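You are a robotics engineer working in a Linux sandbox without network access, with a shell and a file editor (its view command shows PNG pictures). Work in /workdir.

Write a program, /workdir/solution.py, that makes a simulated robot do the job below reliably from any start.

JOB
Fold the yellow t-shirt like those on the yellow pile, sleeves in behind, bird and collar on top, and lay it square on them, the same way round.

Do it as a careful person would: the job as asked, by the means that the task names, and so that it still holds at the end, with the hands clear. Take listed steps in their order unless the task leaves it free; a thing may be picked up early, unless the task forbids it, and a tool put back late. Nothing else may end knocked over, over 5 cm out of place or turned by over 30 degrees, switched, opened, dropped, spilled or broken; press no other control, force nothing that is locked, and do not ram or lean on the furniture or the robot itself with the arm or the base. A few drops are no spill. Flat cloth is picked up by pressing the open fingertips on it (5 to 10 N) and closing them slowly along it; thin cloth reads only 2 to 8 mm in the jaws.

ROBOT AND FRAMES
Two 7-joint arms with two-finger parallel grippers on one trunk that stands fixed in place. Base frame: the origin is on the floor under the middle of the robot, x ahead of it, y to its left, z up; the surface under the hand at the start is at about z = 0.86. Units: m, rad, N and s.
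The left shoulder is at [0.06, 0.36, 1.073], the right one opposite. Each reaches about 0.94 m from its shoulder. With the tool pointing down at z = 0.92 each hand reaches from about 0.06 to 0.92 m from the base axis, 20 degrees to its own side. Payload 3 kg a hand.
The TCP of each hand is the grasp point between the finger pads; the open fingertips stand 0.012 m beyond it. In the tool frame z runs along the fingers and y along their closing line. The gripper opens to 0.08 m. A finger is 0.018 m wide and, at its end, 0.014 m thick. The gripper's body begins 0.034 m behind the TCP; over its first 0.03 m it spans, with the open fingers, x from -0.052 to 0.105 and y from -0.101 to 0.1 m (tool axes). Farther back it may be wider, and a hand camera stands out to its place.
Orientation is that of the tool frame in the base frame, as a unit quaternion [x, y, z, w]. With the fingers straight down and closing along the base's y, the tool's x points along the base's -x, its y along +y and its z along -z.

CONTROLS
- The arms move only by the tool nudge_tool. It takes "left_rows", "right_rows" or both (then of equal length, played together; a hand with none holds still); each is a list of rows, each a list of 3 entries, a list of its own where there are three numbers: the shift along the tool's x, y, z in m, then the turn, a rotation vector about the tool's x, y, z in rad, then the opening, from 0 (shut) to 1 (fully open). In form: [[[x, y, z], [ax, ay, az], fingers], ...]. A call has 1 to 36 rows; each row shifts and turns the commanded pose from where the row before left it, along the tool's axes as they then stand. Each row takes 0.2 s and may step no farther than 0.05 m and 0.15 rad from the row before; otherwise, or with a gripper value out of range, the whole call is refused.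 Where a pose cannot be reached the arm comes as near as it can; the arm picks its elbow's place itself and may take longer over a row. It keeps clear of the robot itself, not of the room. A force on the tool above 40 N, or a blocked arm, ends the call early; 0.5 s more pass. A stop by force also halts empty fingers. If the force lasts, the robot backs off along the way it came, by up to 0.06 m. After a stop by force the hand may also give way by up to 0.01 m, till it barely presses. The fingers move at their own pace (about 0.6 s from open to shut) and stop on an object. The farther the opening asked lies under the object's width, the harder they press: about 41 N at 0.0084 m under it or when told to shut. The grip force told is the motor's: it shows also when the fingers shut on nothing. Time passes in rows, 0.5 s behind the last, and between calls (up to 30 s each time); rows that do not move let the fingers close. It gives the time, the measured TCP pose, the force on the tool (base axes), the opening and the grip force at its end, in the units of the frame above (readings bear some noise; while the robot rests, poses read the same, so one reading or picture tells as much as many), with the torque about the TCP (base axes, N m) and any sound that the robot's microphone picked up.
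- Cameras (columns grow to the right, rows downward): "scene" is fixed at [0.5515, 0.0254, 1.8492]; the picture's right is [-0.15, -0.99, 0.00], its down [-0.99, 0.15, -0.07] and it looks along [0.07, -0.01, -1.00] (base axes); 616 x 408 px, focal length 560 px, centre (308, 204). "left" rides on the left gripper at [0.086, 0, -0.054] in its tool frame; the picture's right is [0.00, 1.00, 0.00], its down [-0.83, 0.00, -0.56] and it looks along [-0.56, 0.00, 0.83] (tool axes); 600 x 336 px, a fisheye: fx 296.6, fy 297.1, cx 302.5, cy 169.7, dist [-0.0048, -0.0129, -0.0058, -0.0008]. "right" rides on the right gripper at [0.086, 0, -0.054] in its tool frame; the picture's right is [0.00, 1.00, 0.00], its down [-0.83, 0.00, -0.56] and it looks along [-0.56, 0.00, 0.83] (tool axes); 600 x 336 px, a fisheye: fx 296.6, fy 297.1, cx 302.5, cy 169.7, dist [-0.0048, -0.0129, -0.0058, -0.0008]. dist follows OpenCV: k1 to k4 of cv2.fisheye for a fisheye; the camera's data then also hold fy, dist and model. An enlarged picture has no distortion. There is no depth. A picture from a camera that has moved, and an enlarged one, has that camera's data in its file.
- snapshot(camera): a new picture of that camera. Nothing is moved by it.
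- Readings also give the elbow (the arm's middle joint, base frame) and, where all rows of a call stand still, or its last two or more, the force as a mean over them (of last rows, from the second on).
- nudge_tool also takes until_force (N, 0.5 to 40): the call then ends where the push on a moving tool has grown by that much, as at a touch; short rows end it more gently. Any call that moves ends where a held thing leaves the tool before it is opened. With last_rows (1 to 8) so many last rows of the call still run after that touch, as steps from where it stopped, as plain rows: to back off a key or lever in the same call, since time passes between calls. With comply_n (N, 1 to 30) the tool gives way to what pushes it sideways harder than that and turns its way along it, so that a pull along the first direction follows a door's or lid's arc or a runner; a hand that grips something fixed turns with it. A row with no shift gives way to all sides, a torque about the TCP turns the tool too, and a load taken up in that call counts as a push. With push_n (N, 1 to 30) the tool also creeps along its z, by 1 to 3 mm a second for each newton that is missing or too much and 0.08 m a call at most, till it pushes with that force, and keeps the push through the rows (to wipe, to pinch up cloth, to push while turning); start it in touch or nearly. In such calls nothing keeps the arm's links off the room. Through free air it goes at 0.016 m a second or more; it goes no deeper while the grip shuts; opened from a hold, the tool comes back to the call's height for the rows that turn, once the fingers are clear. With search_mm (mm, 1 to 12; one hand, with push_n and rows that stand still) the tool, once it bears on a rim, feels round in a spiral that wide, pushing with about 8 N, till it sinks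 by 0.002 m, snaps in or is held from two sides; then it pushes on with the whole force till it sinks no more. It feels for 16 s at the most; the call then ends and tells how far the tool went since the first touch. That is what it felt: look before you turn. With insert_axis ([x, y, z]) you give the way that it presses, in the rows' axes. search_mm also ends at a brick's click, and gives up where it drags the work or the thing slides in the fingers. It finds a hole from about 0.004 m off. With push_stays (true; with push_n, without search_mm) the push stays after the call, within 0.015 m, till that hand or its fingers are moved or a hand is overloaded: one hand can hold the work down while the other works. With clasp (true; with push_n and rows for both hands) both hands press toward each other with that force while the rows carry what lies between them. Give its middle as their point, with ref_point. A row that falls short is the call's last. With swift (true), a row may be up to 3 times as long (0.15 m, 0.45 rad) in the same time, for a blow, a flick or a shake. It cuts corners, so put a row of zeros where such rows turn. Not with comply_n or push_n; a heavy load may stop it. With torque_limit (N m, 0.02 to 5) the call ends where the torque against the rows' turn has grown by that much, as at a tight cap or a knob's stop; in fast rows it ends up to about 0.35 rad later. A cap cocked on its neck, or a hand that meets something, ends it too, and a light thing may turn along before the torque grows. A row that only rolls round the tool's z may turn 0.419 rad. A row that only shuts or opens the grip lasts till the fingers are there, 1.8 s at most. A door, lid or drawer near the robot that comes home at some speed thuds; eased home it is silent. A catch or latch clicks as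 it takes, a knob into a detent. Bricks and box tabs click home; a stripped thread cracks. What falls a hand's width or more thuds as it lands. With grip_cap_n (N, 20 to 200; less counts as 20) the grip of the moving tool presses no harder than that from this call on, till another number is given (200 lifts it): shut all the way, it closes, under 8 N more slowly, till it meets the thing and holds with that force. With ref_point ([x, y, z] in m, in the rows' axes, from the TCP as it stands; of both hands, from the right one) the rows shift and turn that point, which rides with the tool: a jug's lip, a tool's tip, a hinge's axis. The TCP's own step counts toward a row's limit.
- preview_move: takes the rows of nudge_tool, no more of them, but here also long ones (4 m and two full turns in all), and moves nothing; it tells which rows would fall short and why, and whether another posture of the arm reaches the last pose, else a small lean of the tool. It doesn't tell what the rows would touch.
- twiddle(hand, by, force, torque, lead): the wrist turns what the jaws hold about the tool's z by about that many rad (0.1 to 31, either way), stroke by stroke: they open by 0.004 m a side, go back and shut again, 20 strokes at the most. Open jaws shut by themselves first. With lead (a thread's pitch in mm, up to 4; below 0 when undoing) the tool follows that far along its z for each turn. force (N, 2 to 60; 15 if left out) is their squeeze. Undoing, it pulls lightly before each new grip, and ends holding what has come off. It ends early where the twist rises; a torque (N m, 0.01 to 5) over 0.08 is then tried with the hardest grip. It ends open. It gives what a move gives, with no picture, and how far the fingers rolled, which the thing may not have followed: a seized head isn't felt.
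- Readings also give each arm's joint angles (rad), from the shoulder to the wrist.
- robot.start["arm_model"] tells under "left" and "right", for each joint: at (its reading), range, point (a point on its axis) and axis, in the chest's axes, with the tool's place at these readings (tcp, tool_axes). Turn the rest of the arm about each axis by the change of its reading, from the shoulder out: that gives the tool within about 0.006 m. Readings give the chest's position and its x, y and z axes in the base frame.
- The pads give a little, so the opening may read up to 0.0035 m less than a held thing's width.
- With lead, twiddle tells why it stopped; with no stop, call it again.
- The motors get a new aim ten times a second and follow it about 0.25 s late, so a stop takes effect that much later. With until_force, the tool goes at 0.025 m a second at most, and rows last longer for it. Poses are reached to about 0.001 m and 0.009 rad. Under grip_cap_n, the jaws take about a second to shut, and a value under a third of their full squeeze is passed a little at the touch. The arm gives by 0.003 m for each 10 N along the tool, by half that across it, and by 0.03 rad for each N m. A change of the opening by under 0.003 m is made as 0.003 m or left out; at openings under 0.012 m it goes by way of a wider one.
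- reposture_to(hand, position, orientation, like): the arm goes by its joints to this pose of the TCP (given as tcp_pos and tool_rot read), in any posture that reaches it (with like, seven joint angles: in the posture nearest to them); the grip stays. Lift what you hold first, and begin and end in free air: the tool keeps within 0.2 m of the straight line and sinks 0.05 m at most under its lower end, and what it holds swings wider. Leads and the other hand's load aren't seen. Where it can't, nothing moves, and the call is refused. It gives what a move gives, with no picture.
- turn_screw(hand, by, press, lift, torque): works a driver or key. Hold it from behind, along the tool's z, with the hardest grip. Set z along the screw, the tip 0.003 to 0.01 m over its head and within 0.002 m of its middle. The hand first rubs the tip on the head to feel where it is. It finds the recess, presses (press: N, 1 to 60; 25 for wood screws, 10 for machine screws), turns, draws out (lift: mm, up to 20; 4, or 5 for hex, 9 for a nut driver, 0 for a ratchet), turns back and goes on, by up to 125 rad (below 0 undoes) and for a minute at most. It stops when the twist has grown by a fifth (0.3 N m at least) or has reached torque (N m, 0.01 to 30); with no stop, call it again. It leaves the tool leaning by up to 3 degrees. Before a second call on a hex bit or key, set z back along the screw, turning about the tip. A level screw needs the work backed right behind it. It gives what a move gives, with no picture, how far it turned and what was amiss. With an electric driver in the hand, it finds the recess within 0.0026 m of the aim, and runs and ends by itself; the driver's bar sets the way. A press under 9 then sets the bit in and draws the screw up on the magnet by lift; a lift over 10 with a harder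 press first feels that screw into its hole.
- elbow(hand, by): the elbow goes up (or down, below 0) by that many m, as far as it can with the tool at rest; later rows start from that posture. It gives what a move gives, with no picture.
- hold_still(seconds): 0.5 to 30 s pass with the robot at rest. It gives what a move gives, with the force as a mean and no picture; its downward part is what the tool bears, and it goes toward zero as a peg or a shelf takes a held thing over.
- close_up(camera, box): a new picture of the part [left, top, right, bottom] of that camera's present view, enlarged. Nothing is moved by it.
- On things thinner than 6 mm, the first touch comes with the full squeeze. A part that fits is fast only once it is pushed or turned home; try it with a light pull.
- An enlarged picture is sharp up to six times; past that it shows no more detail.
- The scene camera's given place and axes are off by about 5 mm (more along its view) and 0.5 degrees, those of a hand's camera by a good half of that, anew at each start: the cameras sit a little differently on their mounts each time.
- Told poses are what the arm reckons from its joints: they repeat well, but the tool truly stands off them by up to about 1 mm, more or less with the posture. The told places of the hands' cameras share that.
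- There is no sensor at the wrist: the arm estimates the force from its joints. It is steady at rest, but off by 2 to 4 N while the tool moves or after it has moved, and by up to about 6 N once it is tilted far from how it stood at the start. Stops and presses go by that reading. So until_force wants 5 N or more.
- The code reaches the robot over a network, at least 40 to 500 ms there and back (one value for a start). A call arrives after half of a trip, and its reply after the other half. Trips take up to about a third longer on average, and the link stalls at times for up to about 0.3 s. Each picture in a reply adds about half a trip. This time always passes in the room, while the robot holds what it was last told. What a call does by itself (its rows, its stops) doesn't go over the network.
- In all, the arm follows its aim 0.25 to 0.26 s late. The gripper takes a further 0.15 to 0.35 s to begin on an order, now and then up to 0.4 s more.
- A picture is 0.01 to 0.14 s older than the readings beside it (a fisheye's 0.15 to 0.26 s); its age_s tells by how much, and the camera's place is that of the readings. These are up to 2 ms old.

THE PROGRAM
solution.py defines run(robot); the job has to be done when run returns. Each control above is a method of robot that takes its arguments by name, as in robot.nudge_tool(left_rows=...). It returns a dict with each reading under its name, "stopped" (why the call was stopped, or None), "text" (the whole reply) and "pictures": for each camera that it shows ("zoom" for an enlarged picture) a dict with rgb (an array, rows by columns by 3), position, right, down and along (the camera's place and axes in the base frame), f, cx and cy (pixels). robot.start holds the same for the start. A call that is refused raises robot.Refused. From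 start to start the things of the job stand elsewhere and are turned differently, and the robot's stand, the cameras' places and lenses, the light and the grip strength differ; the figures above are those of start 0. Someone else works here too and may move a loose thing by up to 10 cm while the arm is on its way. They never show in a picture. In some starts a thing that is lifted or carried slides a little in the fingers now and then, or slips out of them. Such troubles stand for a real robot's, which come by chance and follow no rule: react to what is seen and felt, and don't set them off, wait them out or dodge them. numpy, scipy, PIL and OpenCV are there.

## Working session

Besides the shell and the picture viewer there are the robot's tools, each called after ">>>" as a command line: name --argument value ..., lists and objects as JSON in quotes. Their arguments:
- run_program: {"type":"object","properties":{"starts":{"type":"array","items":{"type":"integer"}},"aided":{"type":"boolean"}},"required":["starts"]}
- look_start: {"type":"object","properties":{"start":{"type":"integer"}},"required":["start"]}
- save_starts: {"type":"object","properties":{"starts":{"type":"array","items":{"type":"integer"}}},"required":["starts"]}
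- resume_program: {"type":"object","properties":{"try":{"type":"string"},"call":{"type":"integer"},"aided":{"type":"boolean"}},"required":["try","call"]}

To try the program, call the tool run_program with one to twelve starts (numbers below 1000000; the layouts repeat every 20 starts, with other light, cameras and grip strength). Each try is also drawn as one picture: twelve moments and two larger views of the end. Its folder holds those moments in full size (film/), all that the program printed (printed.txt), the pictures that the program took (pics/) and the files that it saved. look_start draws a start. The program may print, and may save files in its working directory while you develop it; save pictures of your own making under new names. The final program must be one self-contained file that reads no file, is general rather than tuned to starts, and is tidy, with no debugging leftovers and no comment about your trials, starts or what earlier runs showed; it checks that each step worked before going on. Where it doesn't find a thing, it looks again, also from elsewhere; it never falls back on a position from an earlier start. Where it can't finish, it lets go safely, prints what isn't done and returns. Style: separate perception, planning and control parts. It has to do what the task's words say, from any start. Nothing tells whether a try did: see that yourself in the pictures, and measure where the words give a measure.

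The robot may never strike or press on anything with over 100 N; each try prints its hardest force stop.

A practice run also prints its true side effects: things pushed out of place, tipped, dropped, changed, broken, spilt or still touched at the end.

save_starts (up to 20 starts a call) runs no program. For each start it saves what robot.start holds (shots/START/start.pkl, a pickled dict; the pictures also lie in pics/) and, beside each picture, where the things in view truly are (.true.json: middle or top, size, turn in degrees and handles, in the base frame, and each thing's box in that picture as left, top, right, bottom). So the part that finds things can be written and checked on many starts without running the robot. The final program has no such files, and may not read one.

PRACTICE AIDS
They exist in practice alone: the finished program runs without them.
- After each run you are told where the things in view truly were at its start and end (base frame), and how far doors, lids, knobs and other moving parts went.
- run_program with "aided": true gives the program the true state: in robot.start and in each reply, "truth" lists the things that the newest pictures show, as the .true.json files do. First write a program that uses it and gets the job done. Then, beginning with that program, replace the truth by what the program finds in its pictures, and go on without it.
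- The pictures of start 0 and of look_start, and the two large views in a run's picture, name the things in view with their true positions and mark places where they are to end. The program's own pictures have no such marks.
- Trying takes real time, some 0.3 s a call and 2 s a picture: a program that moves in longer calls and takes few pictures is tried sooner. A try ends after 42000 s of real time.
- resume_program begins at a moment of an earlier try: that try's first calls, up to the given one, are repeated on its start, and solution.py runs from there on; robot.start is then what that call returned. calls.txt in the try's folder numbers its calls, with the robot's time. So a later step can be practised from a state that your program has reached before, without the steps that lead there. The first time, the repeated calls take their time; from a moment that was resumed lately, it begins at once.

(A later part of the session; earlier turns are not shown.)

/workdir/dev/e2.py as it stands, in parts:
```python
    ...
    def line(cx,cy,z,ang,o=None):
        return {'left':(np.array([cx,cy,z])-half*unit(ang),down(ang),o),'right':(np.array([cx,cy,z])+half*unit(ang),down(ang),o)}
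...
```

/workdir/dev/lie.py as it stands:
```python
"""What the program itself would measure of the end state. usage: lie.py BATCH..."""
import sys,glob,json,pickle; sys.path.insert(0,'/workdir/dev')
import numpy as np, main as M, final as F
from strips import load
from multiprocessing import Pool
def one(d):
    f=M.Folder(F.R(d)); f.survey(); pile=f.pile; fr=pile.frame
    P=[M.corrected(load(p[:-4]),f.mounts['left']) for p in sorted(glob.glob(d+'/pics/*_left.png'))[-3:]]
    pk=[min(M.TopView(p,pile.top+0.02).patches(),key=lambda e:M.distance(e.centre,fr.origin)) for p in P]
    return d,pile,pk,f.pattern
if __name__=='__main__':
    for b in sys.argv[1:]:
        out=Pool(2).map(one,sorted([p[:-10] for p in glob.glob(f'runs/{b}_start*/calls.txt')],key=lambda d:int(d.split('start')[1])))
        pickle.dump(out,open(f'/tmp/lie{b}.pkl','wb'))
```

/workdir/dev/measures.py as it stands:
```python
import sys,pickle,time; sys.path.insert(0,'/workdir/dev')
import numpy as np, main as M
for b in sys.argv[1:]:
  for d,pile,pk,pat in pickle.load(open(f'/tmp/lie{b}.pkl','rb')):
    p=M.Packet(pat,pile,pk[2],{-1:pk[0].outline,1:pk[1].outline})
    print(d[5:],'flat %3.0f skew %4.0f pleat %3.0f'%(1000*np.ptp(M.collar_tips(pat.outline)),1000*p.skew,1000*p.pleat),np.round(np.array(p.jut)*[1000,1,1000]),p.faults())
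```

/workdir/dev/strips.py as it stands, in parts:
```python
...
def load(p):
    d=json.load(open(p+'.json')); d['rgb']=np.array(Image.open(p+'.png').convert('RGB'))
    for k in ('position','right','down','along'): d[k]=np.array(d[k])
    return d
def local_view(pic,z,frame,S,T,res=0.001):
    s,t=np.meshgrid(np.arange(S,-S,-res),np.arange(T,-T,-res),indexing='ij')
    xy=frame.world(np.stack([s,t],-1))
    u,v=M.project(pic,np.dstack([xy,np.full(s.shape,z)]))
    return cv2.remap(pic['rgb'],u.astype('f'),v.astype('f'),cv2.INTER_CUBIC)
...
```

>>> run_program --starts '[360,361,362,363,364,366,367,369,372,375,376,378]'

```text
start 360: the program ran to its end; ended at 243 s after 136 calls; force stops 0; side effects: none; picture: runs/047_start360/film.png
truly, at the start (base frame, m): yellow t-shirt middle [0.642, -0.18, 0.862], its own corners (two of the hem, then the upper outer ends) [[0.484, -0.018, 0.862], [0.441, -0.284, 0.865], [0.696, -0.401, 0.863], [0.762, 0.012, 0.863]], the middle of its top edge [0.801, -0.206, 0.862], 100% lying open; folded yellow t-shirt middle [0.587, 0.285, 0.898], turned -109.0 degrees; folded yellow t-shirt middle [0.596, 0.279, 0.878], turned -111.0 degrees; shirt pile board middle [0.599, 0.286, 0.881], turned -110.0 degrees; airbrush colour cup middle [0.88, 0.01, 0.876], turned 90.0 degrees; separated paint bottle middle [0.88, 0.25, 0.908], turned 90.0 degrees; separated paint bottle middle [0.88, 0.18, 0.908], turned 90.0 degrees; blunt pencil middle [0.851, 0.35, 0.864], turned -84.0 degrees
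truly, at the end (base frame, m): yellow t-shirt middle [0.574, 0.286, 0.921], its own corners (two of the hem, then the upper outer ends) [[0.662, 0.278, 0.913], [0.632, 0.238, 0.921], [0.624, 0.288, 0.929], [0.619, 0.273, 0.924]], the middle of its top edge [0.658, 0.257, 0.918], 27% lying open; folded yellow t-shirt middle [0.588, 0.285, 0.898], turned -109.0 degrees; folded yellow t-shirt middle [0.596, 0.279, 0.878], turned -111.0 degrees; shirt pile board middle [0.599, 0.286, 0.881], turned -110.0 degrees; separated paint bottle middle [0.88, 0.25, 0.908], turned 90.0 degrees; blunt pencil middle [0.851, 0.35, 0.864], turned -84.0 degrees; separated paint bottle middle [0.88, 0.18, 0.908], turned 90.0 degrees; blunt pencil middle [0.851, 0.39, 0.864], turned -87.0 degrees; blunt pencil middle [0.851, 0.43, 0.864], turned -90.0 degrees; airbrush colour cup middle [0.88, 0.07, 0.876], turned 90.0 degrees; paint shaker switch middle [0.988, 0.174, 0.886], turned to -0.0 degrees (shut 0.0, open 36.0)
truly, parts that move: paint shaker switch turns from 0 (shut) to 36 (open) degrees: -0 at the start, -0 to -0 on the way, -0 at the end; ultrasonic run key slides from 0 (shut) to 4 (open) mm: -0 at the start, -0 to -0 on the way, -0 at the end; paint shaker cup turns from 0 (shut) to 360 (open) degrees: -0 at the start, -0 to -0 on the way, -0 at the end; painting bench top far left drawer slides from 0 (shut) to 601 (open) mm: 0 at the start, 0 to 0 on the way, 0 at the end; shavings drawer slides from 0 (shut) to 78 (open) mm: 0 at the start, 0 to 0 on the way, 0 at the end; painting bench bottom far left drawer slides from 0 (shut) to 601 (open) mm: 0 at the start, 0 to 0 on the way, 0 at the end
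Done: the shirt lies folded on the pile.

start 361: the program ran to its end; ended at 238 s after 134 calls; force stops 0; side effects: none; picture: runs/047_start361/film.png
truly, at the start (base frame, m): yellow t-shirt middle [0.635, -0.18, 0.862], its own corners (two of the hem, then the upper outer ends) [[0.819, -0.313, 0.862], [0.816, -0.043, 0.865], [0.545, 0.028, 0.863], [0.55, -0.39, 0.863]], the middle of its top edge [0.474, -0.182, 0.862], 100% lying open; folded yellow t-shirt middle [0.591, 0.331, 0.898], turned -85.0 degrees; folded yellow t-shirt middle [0.6, 0.338, 0.878], turned -88.0 degrees; shirt pile board middle [0.6, 0.337, 0.881], turned -86.0 degrees; airbrush colour cup middle [0.88, 0.01, 0.876], turned 90.0 degrees; painting bench top left drawer middle [0.777, -0.22, 0.73], slid to 0.0 (shut 0.0, open 0.601)
truly, at the end (base frame, m): yellow t-shirt middle [0.582, 0.332, 0.919], its own corners (two of the hem, then the upper outer ends) [[0.667, 0.371, 0.921], [0.665, 0.313, 0.918], [0.633, 0.345, 0.913], [0.614, 0.294, 0.922]], the middle of its top edge [0.666, 0.344, 0.916], 29% lying open; folded yellow t-shirt middle [0.591, 0.332, 0.898], turned -85.0 degrees; folded yellow t-shirt middle [0.6, 0.338, 0.878], turned -88.0 degrees; shirt pile board middle [0.6, 0.337, 0.881], turned -86.0 degrees; blunt pencil middle [0.851, 0.35, 0.864], turned -84.0 degrees; separated paint bottle middle [0.88, 0.25, 0.908], turned 90.0 degrees; blunt pencil middle [0.851, 0.39, 0.864], turned -87.0 degrees; blunt pencil middle [0.851, 0.43, 0.864], turned -90.0 degrees; separated paint bottle middle [0.88, 0.18, 0.908], turned 90.0 degrees; airbrush colour cup middle [0.88, 0.07, 0.876], turned 90.0 degrees
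truly, parts that move: painting bench top left drawer slides from 0 (shut) to 601 (open) mm: 0 at the start, 0 to 0 on the way, 0 at the end; paint shaker switch turns from 0 (shut) to 36 (open) degrees: -0 at the start, -0 to -0 on the way, -0 at the end; ultrasonic run key slides from 0 (shut) to 4 (open) mm: -0 at the start, -0 to -0 on the way, -0 at the end; paint shaker cup turns from 0 (shut) to 360 (open) degrees: -0 at the start, -0 to -0 on the way, -0 at the end; shavings drawer slides from 0 (shut) to 78 (open) mm: 0 at the start, 0 to 0 on the way, 0 at the end
Done: the shirt lies folded on the pile.

start 362: the program ran to its end; ended at 220 s after 134 calls; force stops 0; side effects: none; picture: runs/047_start362/film.png
truly, at the start (base frame, m): yellow t-shirt middle [0.642, -0.18, 0.862], its own corners (two of the hem, then the upper outer ends) [[0.462, -0.042, 0.862], [0.458, -0.312, 0.865], [0.727, -0.391, 0.863], [0.733, 0.028, 0.863]], the middle of its top edge [0.803, -0.183, 0.862], 100% lying open; folded yellow t-shirt middle [0.588, 0.3, 0.898], turned -66.0 degrees; folded yellow t-shirt middle [0.593, 0.312, 0.878], turned -69.0 degrees; shirt pile board middle [0.595, 0.308, 0.881], turned -67.0 degrees; airbrush colour cup middle [0.88, 0.01, 0.876], turned 90.0 degrees
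truly, at the end (base frame, m): yellow t-shirt middle [0.579, 0.299, 0.922], its own corners (two of the hem, then the upper outer ends) [[0.643, 0.338, 0.921], [0.665, 0.297, 0.919], [0.601, 0.338, 0.93], [0.637, 0.301, 0.923]], the middle of its top edge [0.657, 0.33, 0.914], 28% lying open; folded yellow t-shirt middle [0.588, 0.3, 0.898], turned -66.0 degrees; folded yellow t-shirt middle [0.593, 0.312, 0.878], turned -69.0 degrees; shirt pile board middle [0.595, 0.308, 0.881], turned -67.0 degrees; separated paint bottle middle [0.88, 0.25, 0.908], turned 90.0 degrees; blunt pencil middle [0.851, 0.35, 0.864], turned -84.0 degrees; blunt pencil middle [0.851, 0.39, 0.864], turned -87.0 degrees; separated paint bottle middle [0.88, 0.18, 0.908], turned 90.0 degrees; blunt pencil middle [0.851, 0.43, 0.864], turned -90.0 degrees; airbrush colour cup middle [0.88, 0.07, 0.876], turned 90.0 degrees
truly, parts that move: paint shaker switch turns from 0 (shut) to 36 (open) degrees: -0 at the start, -0 to -0 on the way, -0 at the end; ultrasonic run key slides from 0 (shut) to 4 (open) mm: -0 at the start, -0 to -0 on the way, -0 at the end; paint shaker cup turns from 0 (shut) to 360 (open) degrees: -0 at the start, -0 to -0 on the way, -0 at the end; painting bench top left drawer slides from 0 (shut) to 601 (open) mm: 0 at the start, 0 to 0 on the way, 0 at the end; painting bench bottom left drawer slides from 0 (shut) to 601 (open) mm: 0 at the start, 0 to 0 on the way, 0 at the end; painting bench top far left drawer slides from 0 (shut) to 601 (open) mm: 0 at the start, 0 to 0 on the way, 0 at the end; painting bench bottom far left drawer slides from 0 (shut) to 601 (open) mm: 0 at the start, 0 to 0 on the way, 0 at the end; shavings drawer slides from 0 (shut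) to 78 (open) mm: 0 at the start, 0 to 0 on the way, 0 at the end
Done: the shirt lies folded on the pile.

start 363: the program ran to its end; ended at 227 s after 134 calls; force stops 0; side effects: none; picture: runs/047_start363/film.png
truly, at the start (base frame, m): yellow t-shirt middle [0.642, -0.18, 0.862], its own corners (two of the hem, then the upper outer ends) [[0.452, -0.056, 0.862], [0.469, -0.325, 0.865], [0.743, -0.383, 0.863], [0.717, 0.035, 0.863]], the middle of its top edge [0.803, -0.17, 0.862], 100% lying open; folded yellow t-shirt middle [0.591, 0.313, 0.898], turned -102.0 degrees; folded yellow t-shirt middle [0.599, 0.307, 0.878], turned -104.0 degrees; shirt pile board middle [0.602, 0.316, 0.881], turned -103.0 degrees; separated paint bottle middle [0.88, 0.25, 0.908], turned 90.0 degrees; separated paint bottle middle [0.88, 0.18, 0.908], turned 90.0 degrees; blunt pencil middle [0.851, 0.35, 0.864], turned -84.0 degrees
truly, at the end (base frame, m): yellow t-shirt middle [0.581, 0.313, 0.921], its own corners (two of the hem, then the upper outer ends) [[0.668, 0.304, 0.922], [0.654, 0.283, 0.926], [0.611, 0.337, 0.921], [0.625, 0.298, 0.922]], the middle of its top edge [0.665, 0.291, 0.926], 26% lying open; folded yellow t-shirt middle [0.591, 0.313, 0.898], turned -102.0 degrees; folded yellow t-shirt middle [0.599, 0.308, 0.878], turned -104.0 degrees; shirt pile board middle [0.602, 0.316, 0.881], turned -103.0 degrees; separated paint bottle middle [0.88, 0.25, 0.908], turned 90.0 degrees; blunt pencil middle [0.851, 0.35, 0.864], turned -84.0 degrees; blunt pencil middle [0.851, 0.39, 0.864], turned -87.0 degrees; separated paint bottle middle [0.88, 0.18, 0.908], turned 90.0 degrees; blunt pencil middle [0.851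, 0.43, 0.864], turned -90.0 degrees; airbrush colour cup middle [0.88, 0.07, 0.876], turned 90.0 degrees
truly, parts that move: paint shaker switch turns from 0 (shut) to 36 (open) degrees: -0 at the start, -0 to -0 on the way, -0 at the end; ultrasonic run key slides from 0 (shut) to 4 (open) mm: -0 at the start, -0 to -0 on the way, -0 at the end; paint shaker cup turns from 0 (shut) to 360 (open) degrees: -0 at the start, -0 to -0 on the way, -0 at the end; painting bench top left drawer slides from 0 (shut) to 601 (open) mm: 0 at the start, 0 to 0 on the way, 0 at the end; painting bench bottom left drawer slides from 0 (shut) to 601 (open) mm: 0 at the start, 0 to 0 on the way, 0 at the end; painting bench top far left drawer slides from 0 (shut) to 601 (open) mm: 0 at the start, 0 to 0 on the way, 0 at the end; painting bench bottom far left drawer slides from 0 (shut) to 601 (open) mm: 0 at the start, 0 to 0 on the way, 0 at the end; shavings drawer slides from 0 (shut) to 78 (open) mm: 0 at the start, 0 to 0 on the way, 0 at the end
Done: the shirt lies folded on the pile.

start 364: the program ran to its end; ended at 258 s after 135 calls; force stops 0; side effects: none; picture: runs/047_start364/film.png
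truly, at the start (base frame, m): yellow t-shirt middle [0.642, -0.18, 0.862], its own corners (two of the hem, then the upper outer ends) [[0.469, -0.035, 0.862], [0.452, -0.303, 0.865], [0.717, -0.394, 0.863], [0.743, 0.023, 0.863]], the middle of its top edge [0.803, -0.19, 0.862], 100% lying open; folded yellow t-shirt middle [0.602, 0.254, 0.898], turned -99.0 degrees; folded yellow t-shirt middle [0.61, 0.249, 0.878], turned -101.0 degrees; shirt pile board middle [0.613, 0.257, 0.881], turned -100.0 degrees
truly, at the end (base frame, m): yellow t-shirt middle [0.593, 0.256, 0.92], its own corners (two of the hem, then the upper outer ends) [[0.681, 0.271, 0.918], [0.663, 0.205, 0.915], [0.651, 0.263, 0.921], [0.619, 0.214, 0.917]], the middle of its top edge [0.677, 0.248, 0.91], 28% lying open; folded yellow t-shirt middle [0.602, 0.254, 0.898], turned -99.0 degrees; folded yellow t-shirt middle [0.61, 0.249, 0.878], turned -101.0 degrees; shirt pile board middle [0.613, 0.257, 0.881], turned -100.0 degrees; separated paint bottle middle [0.88, 0.25, 0.908], turned 90.0 degrees; separated paint bottle middle [0.88, 0.18, 0.908], turned 90.0 degrees; blunt pencil middle [0.851, 0.35, 0.864], turned -84.0 degrees; blunt pencil middle [0.851, 0.39, 0.864], turned -87.0 degrees; blunt pencil middle [0.851, 0.43, 0.864], turned -90.0 degrees; airbrush colour cup middle [0.88, 0.07, 0.876], turned 90.0 degrees; airbrush colour cup middle [0.88, 0.01, 0.876], turned 90.0 degrees
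truly, parts that move: paint shaker switch turns from 0 (shut) to 36 (open) degrees: -0 at the start, -0 to -0 on the way, -0 at the end; ultrasonic run key slides from 0 (shut) to 4 (open) mm: -0 at the start, -0 to -0 on the way, -0 at the end; painting bench top left drawer slides from 0 (shut) to 601 (open) mm: 0 at the start, 0 to 0 on the way, 0 at the end; painting bench bottom left drawer slides from 0 (shut) to 601 (open) mm: 0 at the start, 0 to 0 on the way, 0 at the end; painting bench top far left drawer slides from 0 (shut) to 601 (open) mm: 0 at the start, 0 to 0 on the way, 0 at the end; painting bench bottom far left drawer slides from 0 (shut) to 601 (open) mm: 0 at the start, 0 to 0 on the way, 0 at the end; paint shaker cup turns from 0 (shut) to 360 (open) degrees: -0 at the start, -0 to -0 on the way, -0 at the end; shavings drawer slides from 0 (shut) to 78 (open) mm: 0 at the start, 0 to 0 on the way, 0 at the end
Done: the shirt lies folded on the pile.

start 366: the program ran to its end; ended at 232 s after 136 calls; force stops 0; side effects: none; picture: runs/047_start366/film.png
truly, at the start (base frame, m): yellow t-shirt middle [0.635, -0.179, 0.862], its own corners (two of the hem, then the upper outer ends) [[0.802, -0.333, 0.862], [0.831, -0.065, 0.865], [0.57, 0.038, 0.863], [0.525, -0.378, 0.863]], the middle of its top edge [0.475, -0.162, 0.862], 100% lying open; folded yellow t-shirt middle [0.578, 0.256, 0.898], turned -98.0 degrees; folded yellow t-shirt middle [0.586, 0.251, 0.878], turned -101.0 degrees; shirt pile board middle [0.589, 0.259, 0.881], turned -100.0 degrees; airbrush colour cup middle [0.88, 0.01, 0.876], turned 90.0 degrees; airbrush colour cup middle [0.88, 0.07, 0.876], turned 90.0 degrees;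 ultrasonic run key middle [0.971, -0.042, 0.89], slid to -0.0 (shut 0.0, open 0.004)
truly, at the end (base frame, m): yellow t-shirt middle [0.574, 0.255, 0.919], its own corners (two of the hem, then the upper outer ends) [[0.661, 0.283, 0.917], [0.641, 0.209, 0.916], [0.626, 0.235, 0.915], [0.612, 0.234, 0.92]], the middle of its top edge [0.66, 0.243, 0.91], 29% lying open; folded yellow t-shirt middle [0.578, 0.256, 0.898], turned -98.0 degrees; folded yellow t-shirt middle [0.586, 0.251, 0.878], turned -101.0 degrees; shirt pile board middle [0.589, 0.259, 0.881], turned -100.0 degrees; separated paint bottle middle [0.88, 0.25, 0.908], turned 90.0 degrees; separated paint bottle middle [0.88, 0.18, 0.908], turned 90.0 degrees; blunt pencil middle [0.851, 0.35, 0.864], turned -84.0 degrees; blunt pencil middle [0.851, 0.39, 0.864], turned -87.0 degrees; blunt pencil middle [0.851, 0.43, 0.864], turned -90.0 degrees; airbrush colour cup middle [0.88, 0.07, 0.876], turned 90.0 degrees; airbrush colour cup middle [0.88, 0.01, 0.876], turned 90.0 degrees
truly, parts that move: ultrasonic run key slides from 0 (shut) to 4 (open) mm: -0 at the start, -0 to -0 on the way, -0 at the end; paint shaker switch turns from 0 (shut) to 36 (open) degrees: -0 at the start, -0 to -0 on the way, -0 at the end; painting bench top left drawer slides from 0 (shut) to 601 (open) mm: 0 at the start, 0 to 0 on the way, 0 at the end; painting bench bottom left drawer slides from 0 (shut) to 601 (open) mm: 0 at the start, 0 to 0 on the way, 0 at the end; paint shaker cup turns from 0 (shut) to 360 (open) degrees: -0 at the start, -0 to -0 on the way, -0 at the end; painting bench top far left drawer slides from 0 (shut) to 601 (open) mm: 0 at the start, 0 to 0 on the way, 0 at the end; painting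 bench bottom far left drawer slides from 0 (shut) to 601 (open) mm: 0 at the start, 0 to 0 on the way, 0 at the end
Done: the shirt lies folded on the pile.

start 367: the program ran to its end; ended at 240 s after 137 calls; force stops 0; side effects: none; picture: runs/047_start367/film.png
truly, at the start (base frame, m): yellow t-shirt middle [0.642, -0.181, 0.862], its own corners (two of the hem, then the upper outer ends) [[0.482, -0.02, 0.862], [0.442, -0.287, 0.865], [0.698, -0.4, 0.863], [0.76, 0.013, 0.863]], the middle of its top edge [0.801, -0.204, 0.862], 100% lying open; folded yellow t-shirt middle [0.583, 0.246, 0.898], turned -73.0 degrees; folded yellow t-shirt middle [0.591, 0.258, 0.878], turned -76.0 degrees; shirt pile board middle [0.592, 0.254, 0.881], turned -75.0 degrees; blunt pencil middle [0.851, 0.35, 0.864], turned -84.0 degrees; blunt pencil middle [0.851, 0.39, 0.864], turned -87.0 degrees; separated paint bottle middle [0.88, 0.25, 0.908], turned 90.0 degrees; blunt pencil middle [0.851, 0.43, 0.864], turned -90.0 degrees; separated paint bottle middle [0.88, 0.18, 0.908], turned 90.0 degrees
truly, at the end (base frame, m): yellow t-shirt middle [0.575, 0.244, 0.921], its own corners (two of the hem, then the upper outer ends) [[0.646, 0.301, 0.914], [0.655, 0.242, 0.92], [0.603, 0.277, 0.928], [0.629, 0.225, 0.924]], the middle of its top edge [0.66, 0.268, 0.923], 27% lying open; folded yellow t-shirt middle [0.584, 0.246, 0.898], turned -73.0 degrees; folded yellow t-shirt middle [0.591, 0.258, 0.878], turned -76.0 degrees; shirt pile board middle [0.592, 0.254, 0.881], turned -75.0 degrees; separated paint bottle middle [0.88, 0.25, 0.908], turned 90.0 degrees; separated paint bottle middle [0.88, 0.18, 0.908], turned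 90.0 degrees; blunt pencil middle [0.851, 0.35, 0.864], turned -84.0 degrees; blunt pencil middle [0.851, 0.39, 0.864], turned -87.0 degrees; blunt pencil middle [0.851, 0.43, 0.864], turned -90.0 degrees; airbrush colour cup middle [0.88, 0.07, 0.876], turned 90.0 degrees; airbrush colour cup middle [0.88, 0.01, 0.876], turned 90.0 degrees
truly, parts that move: ultrasonic run key slides from 0 (shut) to 4 (open) mm: -0 at the start, -0 to -0 on the way, -0 at the end; paint shaker switch turns from 0 (shut) to 36 (open) degrees: -0 at the start, -0 to -0 on the way, -0 at the end; paint shaker cup turns from 0 (shut) to 360 (open) degrees: -0 at the start, -0 to -0 on the way, -0 at the end; painting bench top far left drawer slides from 0 (shut) to 601 (open) mm: 0 at the start, 0 to 0 on the way, 0 at the end; painting bench bottom far left drawer slides from 0 (shut) to 601 (open) mm: 0 at the start, 0 to 0 on the way, 0 at the end
Done: the shirt lies folded on the pile.

start 369: the program ran to its end; ended at 225 s after 136 calls; force stops 0; side effects: none; picture: runs/047_start369/film.png
truly, at the start (base frame, m): yellow t-shirt middle [0.642, -0.181, 0.862], its own corners (two of the hem, then the upper outer ends) [[0.481, -0.021, 0.862], [0.443, -0.287, 0.865], [0.699, -0.4, 0.863], [0.759, 0.014, 0.863]], the middle of its top edge [0.801, -0.204, 0.862], 100% lying open; folded yellow t-shirt middle [0.563, 0.301, 0.898], turned -89.0 degrees; folded yellow t-shirt middle [0.571, 0.304, 0.878], turned -91.0 degrees; shirt pile board middle [0.573, 0.306, 0.881], turned -90.0 degrees; separated paint bottle middle [0.88, 0.25, 0.908], turned 90.0 degrees; separated paint bottle middle [0.88, 0.18, 0.908], turned 90.0 degrees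; blunt pencil middle [0.851, 0.35, 0.864], turned -84.0 degrees
truly, at the end (base frame, m): yellow t-shirt middle [0.558, 0.306, 0.922], its own corners (two of the hem, then the upper outer ends) [[0.646, 0.365, 0.912], [0.629, 0.271, 0.913], [0.604, 0.305, 0.93], [0.613, 0.272, 0.916]], the middle of its top edge [0.647, 0.309, 0.91], 28% lying open; folded yellow t-shirt middle [0.563, 0.301, 0.898], turned -89.0 degrees; folded yellow t-shirt middle [0.571, 0.304, 0.878], turned -91.0 degrees; shirt pile board middle [0.573, 0.306, 0.881], turned -90.0 degrees; separated paint bottle middle [0.88, 0.25, 0.908], turned 90.0 degrees; blunt pencil middle [0.851, 0.35, 0.864], turned -84.0 degrees; blunt pencil middle [0.851, 0.39, 0.864], turned -87.0 degrees; separated paint bottle middle [0.88, 0.18, 0.908], turned 90.0 degrees; blunt pencil middle [0.851, 0.43, 0.864], turned -90.0 degrees; airbrush colour cup middle [0.88, 0.07, 0.876], turned 90.0 degrees
truly, parts that move: ultrasonic run key slides from 0 (shut) to 4 (open) mm: -0 at the start, -0 to -0 on the way, -0 at the end; paint shaker switch turns from 0 (shut) to 36 (open) degrees: -0 at the start, -0 to -0 on the way, -0 at the end; paint shaker cup turns from 0 (shut) to 360 (open) degrees: -0 at the start, -0 to -0 on the way, -0 at the end; painting bench top far left drawer slides from 0 (shut) to 601 (open) mm: 0 at the start, 0 to 0 on the way, 0 at the end; shavings drawer slides from 0 (shut) to 78 (open) mm: 0 at the start, 0 to 0 on the way, 0 at the end; painting bench bottom far left drawer slides from 0 (shut) to 601 (open) mm: 0 at the start, 0 to 0 on the way, 0 at the end
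Done: the shirt lies folded on the pile.

start 372: the program ran to its end; ended at 233 s after 134 calls; force stops 0; side effects: none; picture: runs/047_start372/film.png
truly, at the start (base frame, m): yellow t-shirt middle [0.635, -0.18, 0.862], its own corners (two of the hem, then the upper outer ends) [[0.835, -0.287, 0.862], [0.795, -0.02, 0.865], [0.517, 0.014, 0.863], [0.579, -0.4, 0.863]], the middle of its top edge [0.476, -0.204, 0.862], 100% lying open; folded yellow t-shirt middle [0.582, 0.321, 0.898], turned -82.0 degrees; folded yellow t-shirt middle [0.591, 0.33, 0.878], turned -84.0 degrees; shirt pile board middle [0.592, 0.327, 0.881], turned -83.0 degrees; separated paint bottle middle [0.88, 0.25, 0.908], turned 90.0 degrees; separated paint bottle middle [0.88, 0.18, 0.908], turned 90.0 degrees; blunt pencil middle [0.851, 0.35, 0.864], turned -84.0 degrees; blunt pencil middle [0.851, 0.39, 0.864], turned -87.0 degrees; blunt pencil middle [0.851, 0.43, 0.864], turned -90.0 degrees
truly, at the end (base frame, m): yellow t-shirt middle [0.572, 0.321, 0.92], its own corners (two of the hem, then the upper outer ends) [[0.647, 0.378, 0.919], [0.666, 0.295, 0.918], [0.603, 0.344, 0.913], [0.61, 0.298, 0.928]], the middle of its top edge [0.654, 0.331, 0.916], 28% lying open; folded yellow t-shirt middle [0.583, 0.321, 0.898], turned -82.0 degrees; folded yellow t-shirt middle [0.592, 0.33, 0.878], turned -84.0 degrees; shirt pile board middle [0.592, 0.327, 0.881], turned -83.0 degrees; blunt pencil middle [0.851, 0.35, 0.864], turned -84.0 degrees; separated paint bottle middle [0.88, 0.25, 0.908], turned 90.0 degrees; blunt pencil middle [0.851, 0.39, 0.864], turned -87.0 degrees; blunt pencil middle [0.851, 0.43, 0.864], turned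 -90.0 degrees; separated paint bottle middle [0.88, 0.18, 0.908], turned 90.0 degrees; airbrush colour cup middle [0.88, 0.07, 0.876], turned 90.0 degrees
truly, parts that move: ultrasonic run key slides from 0 (shut) to 4 (open) mm: -0 at the start, -0 to -0 on the way, -0 at the end; paint shaker switch turns from 0 (shut) to 36 (open) degrees: -0 at the start, -0 to -0 on the way, -0 at the end; paint shaker cup turns from 0 (shut) to 360 (open) degrees: -0 at the start, -0 to -0 on the way, -0 at the end; painting bench top far left drawer slides from 0 (shut) to 601 (open) mm: 0 at the start, 0 to 0 on the way, 0 at the end; shavings drawer slides from 0 (shut) to 78 (open) mm: 0 at the start, 0 to 0 on the way, 0 at the end; painting bench bottom far left drawer slides from 0 (shut) to 601 (open) mm: 0 at the start, 0 to 0 on the way, 0 at the end
Done: the shirt lies folded on the pile.

start 375: the program ran to its end; ended at 240 s after 136 calls; force stops 0; side effects: none; picture: runs/047_start375/film.png
truly, at the start (base frame, m): yellow t-shirt middle [0.642, -0.18, 0.862], its own corners (two of the hem, then the upper outer ends) [[0.451, -0.058, 0.862], [0.47, -0.326, 0.865], [0.744, -0.382, 0.863], [0.715, 0.035, 0.863]], the middle of its top edge [0.803, -0.169, 0.862], 100% lying open; folded yellow t-shirt middle [0.59, 0.273, 0.898], turned -77.0 degrees; folded yellow t-shirt middle [0.598, 0.285, 0.878], turned -79.0 degrees; shirt pile board middle [0.599, 0.281, 0.881], turned -78.0 degrees
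truly, at the end (base frame, m): yellow t-shirt middle [0.584, 0.275, 0.92], its own corners (two of the hem, then the upper outer ends) [[0.657, 0.315, 0.924], [0.673, 0.248, 0.917], [0.62, 0.311, 0.927], [0.64, 0.265, 0.915]], the middle of its top edge [0.668, 0.297, 0.918], 28% lying open; folded yellow t-shirt middle [0.59, 0.274, 0.898], turned -77.0 degrees; folded yellow t-shirt middle [0.598, 0.285, 0.878], turned -79.0 degrees; shirt pile board middle [0.599, 0.281, 0.881], turned -78.0 degrees; separated paint bottle middle [0.88, 0.25, 0.908], turned 90.0 degrees; separated paint bottle middle [0.88, 0.18, 0.908], turned 90.0 degrees; blunt pencil middle [0.851, 0.35, 0.864], turned -84.0 degrees; blunt pencil middle [0.851, 0.39, 0.864], turned -87.0 degrees; blunt pencil middle [0.851, 0.43, 0.864], turned -90.0 degrees; airbrush colour cup middle [0.88, 0.07, 0.876], turned 90.0 degrees; airbrush colour cup middle [0.88, 0.01, 0.876], turned 90.0 degrees; paint shaker switch middle [0.988, 0.174, 0.886], turned to -0.0 degrees (shut 0.0, open 36.0)
truly, parts that move: paint shaker switch turns from 0 (shut) to 36 (open) degrees: -0 at the start, -0 to -0 on the way, -0 at the end; ultrasonic run key slides from 0 (shut) to 4 (open) mm: -0 at the start, -0 to -0 on the way, -0 at the end; painting bench top left drawer slides from 0 (shut) to 601 (open) mm: 0 at the start, 0 to 0 on the way, 0 at the end; painting bench bottom left drawer slides from 0 (shut) to 601 (open) mm: 0 at the start, 0 to 0 on the way, 0 at the end; painting bench top far left drawer slides from 0 (shut) to 601 (open) mm: 0 at the start, 0 to 0 on the way, 0 at the end; paint shaker cup turns from 0 (shut) to 360 (open) degrees: -0 at the start, -0 to -0 on the way, -0 at the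 end; shavings drawer slides from 0 (shut) to 78 (open) mm: 0 at the start, 0 to 0 on the way, 0 at the end; painting bench bottom far left drawer slides from 0 (shut) to 601 (open) mm: 0 at the start, 0 to 0 on the way, 0 at the end
Done: the shirt lies folded on the pile.

start 376: the program ran to its end; ended at 246 s after 134 calls; force stops 0; side effects: none; picture: runs/047_start376/film.png
truly, at the start (base frame, m): yellow t-shirt middle [0.642, -0.181, 0.862], its own corners (two of the hem, then the upper outer ends) [[0.491, -0.012, 0.862], [0.436, -0.275, 0.865], [0.685, -0.403, 0.863], [0.771, 0.006, 0.863]], the middle of its top edge [0.8, -0.214, 0.862], 100% lying open; folded yellow t-shirt middle [0.592, 0.249, 0.898], turned -73.0 degrees; folded yellow t-shirt middle [0.6, 0.261, 0.878], turned -76.0 degrees; shirt pile board middle [0.601, 0.257, 0.881], turned -75.0 degrees; separated paint bottle middle [0.88, 0.25, 0.908], turned 90.0 degrees; separated paint bottle middle [0.88, 0.18, 0.908], turned 90.0 degrees
truly, at the end (base frame, m): yellow t-shirt middle [0.585, 0.242, 0.92], its own corners (two of the hem, then the upper outer ends) [[0.654, 0.285, 0.918], [0.664, 0.229, 0.918], [0.622, 0.272, 0.923], [0.644, 0.245, 0.915]], the middle of its top edge [0.669, 0.26, 0.912], 29% lying open; folded yellow t-shirt middle [0.594, 0.25, 0.898], turned -73.0 degrees; folded yellow t-shirt middle [0.601, 0.261, 0.878], turned -76.0 degrees; shirt pile board middle [0.601, 0.257, 0.881], turned -75.0 degrees; separated paint bottle middle [0.88, 0.25, 0.908], turned 90.0 degrees; separated paint bottle middle [0.88, 0.18, 0.908], turned 90.0 degrees; blunt pencil middle [0.851, 0.35, 0.864], turned -84.0 degrees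; blunt pencil middle [0.851, 0.39, 0.864], turned -87.0 degrees; blunt pencil middle [0.851, 0.43, 0.864], turned -90.0 degrees; airbrush colour cup middle [0.88, 0.07, 0.876], turned 90.0 degrees; airbrush colour cup middle [0.88, 0.01, 0.876], turned 90.0 degrees; paint shaker switch middle [0.988, 0.174, 0.886], turned to -0.0 degrees (shut 0.0, open 36.0)
truly, parts that move: paint shaker switch turns from 0 (shut) to 36 (open) degrees: -0 at the start, -0 to -0 on the way, -0 at the end; ultrasonic run key slides from 0 (shut) to 4 (open) mm: -0 at the start, -0 to -0 on the way, -0 at the end; paint shaker cup turns from 0 (shut) to 360 (open) degrees: -0 at the start, -0 to -0 on the way, -0 at the end; painting bench top far left drawer slides from 0 (shut) to 601 (open) mm: 0 at the start, 0 to 0 on the way, 0 at the end; painting bench bottom far left drawer slides from 0 (shut) to 601 (open) mm: 0 at the start, 0 to 0 on the way, 0 at the end
Done: the shirt lies folded on the pile.

start 378: the program ran to its end; ended at 228 s after 134 calls; force stops 0; side effects: none; picture: runs/047_start378/film.png
truly, at the start (base frame, m): yellow t-shirt middle [0.635, -0.179, 0.862], its own corners (two of the hem, then the upper outer ends) [[0.804, -0.33, 0.862], [0.829, -0.062, 0.865], [0.567, 0.037, 0.863], [0.528, -0.38, 0.863]], the middle of its top edge [0.475, -0.165, 0.862], 100% lying open; folded yellow t-shirt middle [0.577, 0.3, 0.898], turned -76.0 degrees; folded yellow t-shirt middle [0.585, 0.312, 0.878], turned -78.0 degrees; shirt pile board middle [0.586, 0.308, 0.881], turned -77.0 degrees; airbrush colour cup middle [0.88, 0.01, 0.876], turned 90.0 degrees; separated paint bottle middle [0.88, 0.25, 0.908], turned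 90.0 degrees; blunt pencil middle [0.851, 0.35, 0.864], turned -84.0 degrees; ultrasonic run key middle [0.971, -0.042, 0.89], slid to -0.0 (shut 0.0, open 0.004); separated paint bottle middle [0.88, 0.18, 0.908], turned 90.0 degrees; airbrush colour cup middle [0.88, 0.07, 0.876], turned 90.0 degrees; blunt pencil middle [0.851, 0.39, 0.864], turned -87.0 degrees; blunt pencil middle [0.851, 0.43, 0.864], turned -90.0 degrees
truly, at the end (base frame, m): yellow t-shirt middle [0.568, 0.296, 0.92], its own corners (two of the hem, then the upper outer ends) [[0.639, 0.35, 0.915], [0.646, 0.289, 0.918], [0.62, 0.302, 0.916], [0.602, 0.293, 0.923]], the middle of its top edge [0.646, 0.319, 0.91], 28% lying open; folded yellow t-shirt middle [0.577, 0.301, 0.898], turned -76.0 degrees; folded yellow t-shirt middle [0.585, 0.312, 0.878], turned -78.0 degrees; shirt pile board middle [0.586, 0.308, 0.881], turned -77.0 degrees; separated paint bottle middle [0.88, 0.25, 0.908], turned 90.0 degrees; blunt pencil middle [0.851, 0.35, 0.864], turned -84.0 degrees; blunt pencil middle [0.851, 0.39, 0.864], turned -87.0 degrees; separated paint bottle middle [0.88, 0.18, 0.908], turned 90.0 degrees; blunt pencil middle [0.851, 0.43, 0.864], turned -90.0 degrees; airbrush colour cup middle [0.88, 0.07, 0.876], turned 90.0 degrees
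truly, parts that move: ultrasonic run key slides from 0 (shut) to 4 (open) mm: -0 at the start, -0 to -0 on the way, -0 at the end; paint shaker switch turns from 0 (shut) to 36 (open) degrees: -0 at the start, -0 to -0 on the way, -0 at the end; paint shaker cup turns from 0 (shut) to 360 (open) degrees: -0 at the start, -0 to -0 on the way, -0 at the end; painting bench top far left drawer slides from 0 (shut) to 601 (open) mm: 0 at the start, 0 to 0 on the way, 0 at the end; shavings drawer slides from 0 (shut) to 78 (open) mm: 0 at the start, 0 to 0 on the way, 0 at the end; painting bench bottom far left drawer slides from 0 (shut) to 601 (open) mm: 0 at the start, 0 to 0 on the way, 0 at the end
Done: the shirt lies folded on the pile.
```

```bash
cd /workdir; python dev/final.py 047 | grep -v 'len wid'; cp /tmp/m.png /tmp/ends047.png; python dev/lie.py 047; python dev/measures.py 047
```

```text
start360 pile 173x157 looks 3 strip [139, 137, 134] | size 179x153 turn -2° over pile (collar,fold,left,right) [-7  9  2  3] beyond own 4 bird [-34   1] 
start361 pile 171x158 looks 3 strip [143, 148, 147] | size 178x171 turn -4° over pile (collar,fold,left,right) [ 1  1  4 11] beyond own 7 bird [-33   5] 
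start362 pile 171x158 looks 3 strip [147, 144, 139] | size 174x160 turn 1° over pile (collar,fold,left,right) [-5  2  7 -2] beyond own 7 bird [-28   2] 
start363 pile 173x157 looks 3 strip [142, 139, 135] | size 181x150 turn -0° over pile (collar,fold,left,right) [-2  6  0  1] beyond own 4 bird [-35  -8] 
start364 pile 172x157 looks 3 strip [142, 136, 137] | size 184x166 turn -5° over pile (collar,fold,left,right) [-3  6  2  8] beyond own 8 bird [-35   7] 
start366 pile 172x157 looks 3 strip [151, 152, 148] | size 179x164 turn -3° over pile (collar,fold,left,right) [4 0 4 3] beyond own 5 bird [-25  -1] 
start367 pile 172x158 looks 3 strip [142, 138, 140] | size 179x161 turn -0° over pile (collar,fold,left,right) [-3  4  4  2] beyond own 8 bird [-33  -1] 
start369 pile 172x158 looks 3 strip [137, 136, 129] | size 177x170 turn 1° over pile (collar,fold,left,right) [-2  0  6  7] beyond own 13 bird [-32   5] 
start372 pile 173x159 looks 3 strip [149, 147, 145] | size 177x164 turn 2° over pile (collar,fold,left,right) [-2  3  8 -2] beyond own 6 bird [-34  -4] 
start375 pile 173x159 looks 3 strip [138, 138, 132] | size 181x172 turn -0° over pile (collar,fold,left,right) [ 2  2 10  1] beyond own 10 bird [-33   7] 
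start376 pile 171x158 looks 3 strip [146, 143, 142] | size 177x173 turn -0° over pile (collar,fold,left,right) [-5  5  6  9] beyond own 10 bird [-29  -7] 
start378 pile 171x158 looks 3 strip [146, 149, 144] | size 177x162 turn 1° over pile (collar,fold,left,right) [-8  6  6  0] beyond own 5 bird [-32  -5] 
047_start360 flat  95 skew   -3 pleat   9 [ 7. -1. 37.] []
047_start361 flat  95 skew    5 pleat   5 [14. -1. 50.] []
047_start362 flat  93 skew   -1 pleat   4 [ 9.  1. 48.] []
047_start363 flat  95 skew   -8 pleat  10 [ 4.  1. 10.] []
047_start364 flat  91 skew    5 pleat   8 [11. -1. 49.] []
047_start366 flat  93 skew   -1 pleat   8 [10. -1. 51.] []
047_start367 flat  93 skew   -1 pleat   6 [ 6.  1. 12.] []
047_start369 flat  93 skew    6 pleat  10 [ 9.  1. 42.] []
047_start372 flat  92 skew   -3 pleat   7 [ 9.  1. 39.] []
047_start375 flat  93 skew    4 pleat   6 [11.  1. 49.] []
047_start376 flat  91 skew  -13 pleat   3 [13. -1. 55.] []
047_start378 flat  93 skew    2 pleat  10 [8. 1. 9.] []
```

View /tmp/ends047.png

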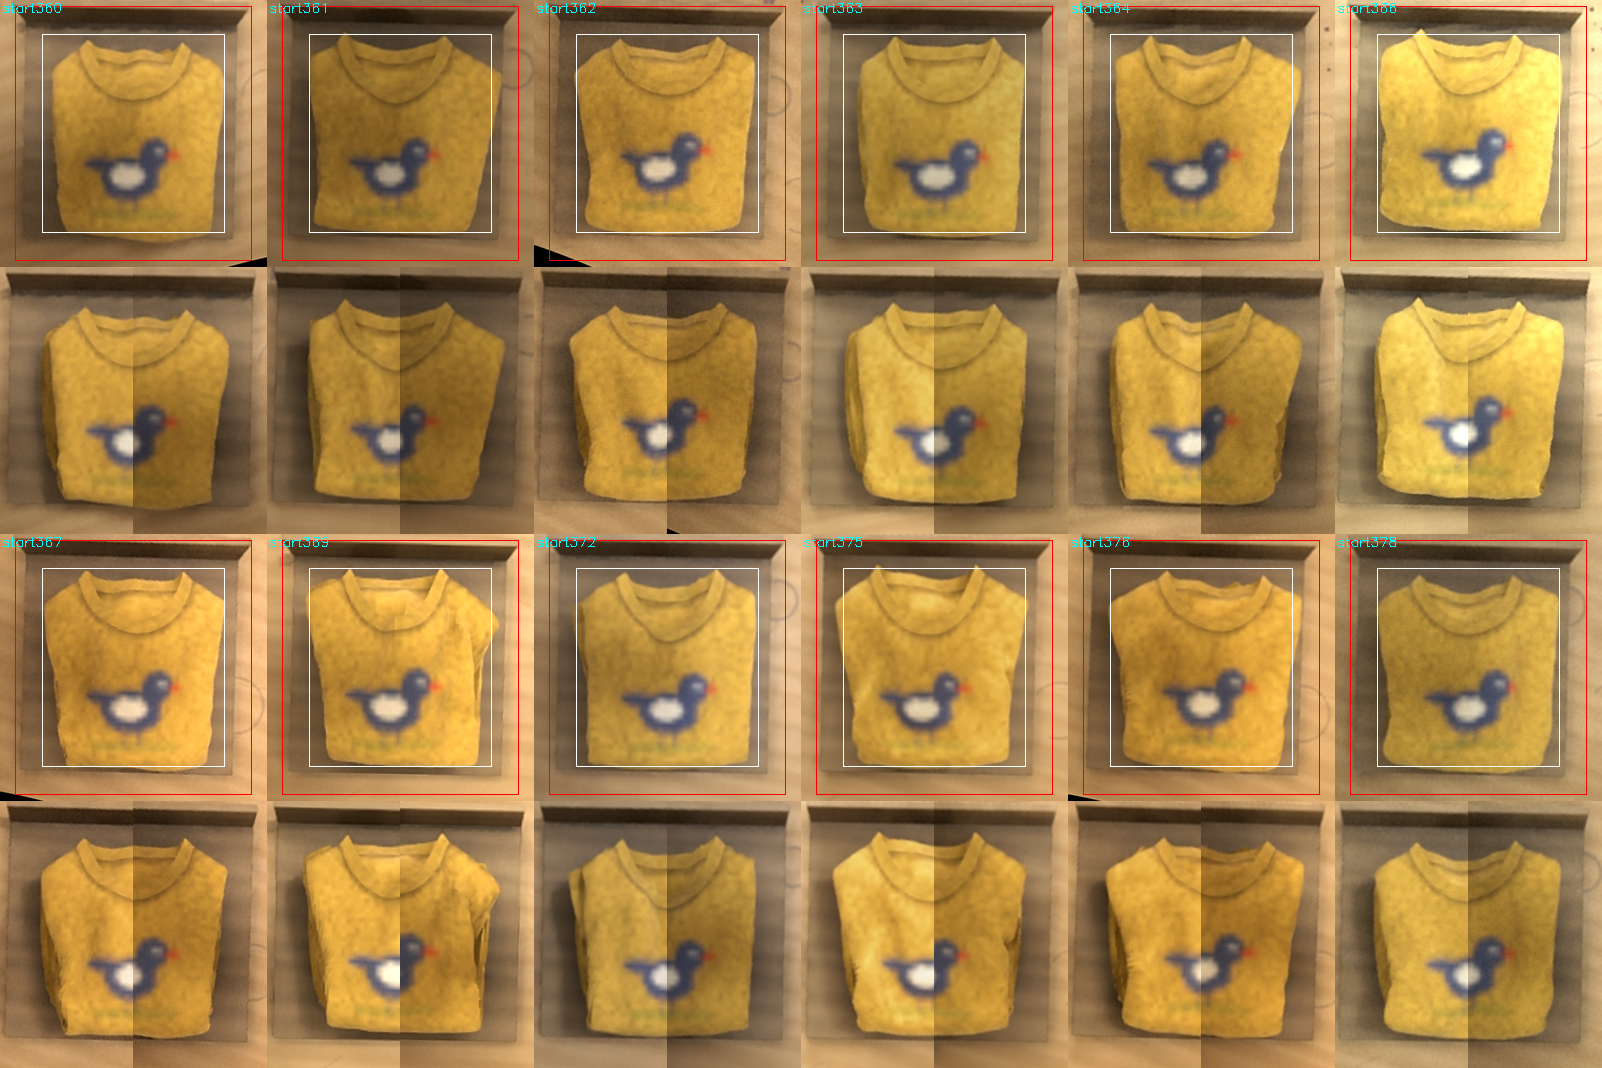

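```bash
cd /workdir; cmp solution.py dev/main.py && echo same; python - <<'E'
import sys,glob,pickle; sys.path.insert(0,'dev')
import numpy as np, cv2, main as M
from strips import load, local_view
for d,pile,pk,pat in pickle.load(open('/tmp/lie047.pkl','rb')):
    if d.endswith('369'):
        ims=[]
        for f in sorted(glob.glob(d+'/pics/*_left.png'))[-3:][::-1][:3:2]:
            im=local_view(load(f[:-4]),pile.top+0.02,pile.frame,0.11,0.11,0.0004)[...,::-1].copy()
            for k in range(0,550,25): cv2.line(im,(k,540),(k,549),(255,255,255),1)
            ims.append(im)
        cv2.imwrite('/tmp/a.png',np.hstack(ims))
E
```

```text
same
```

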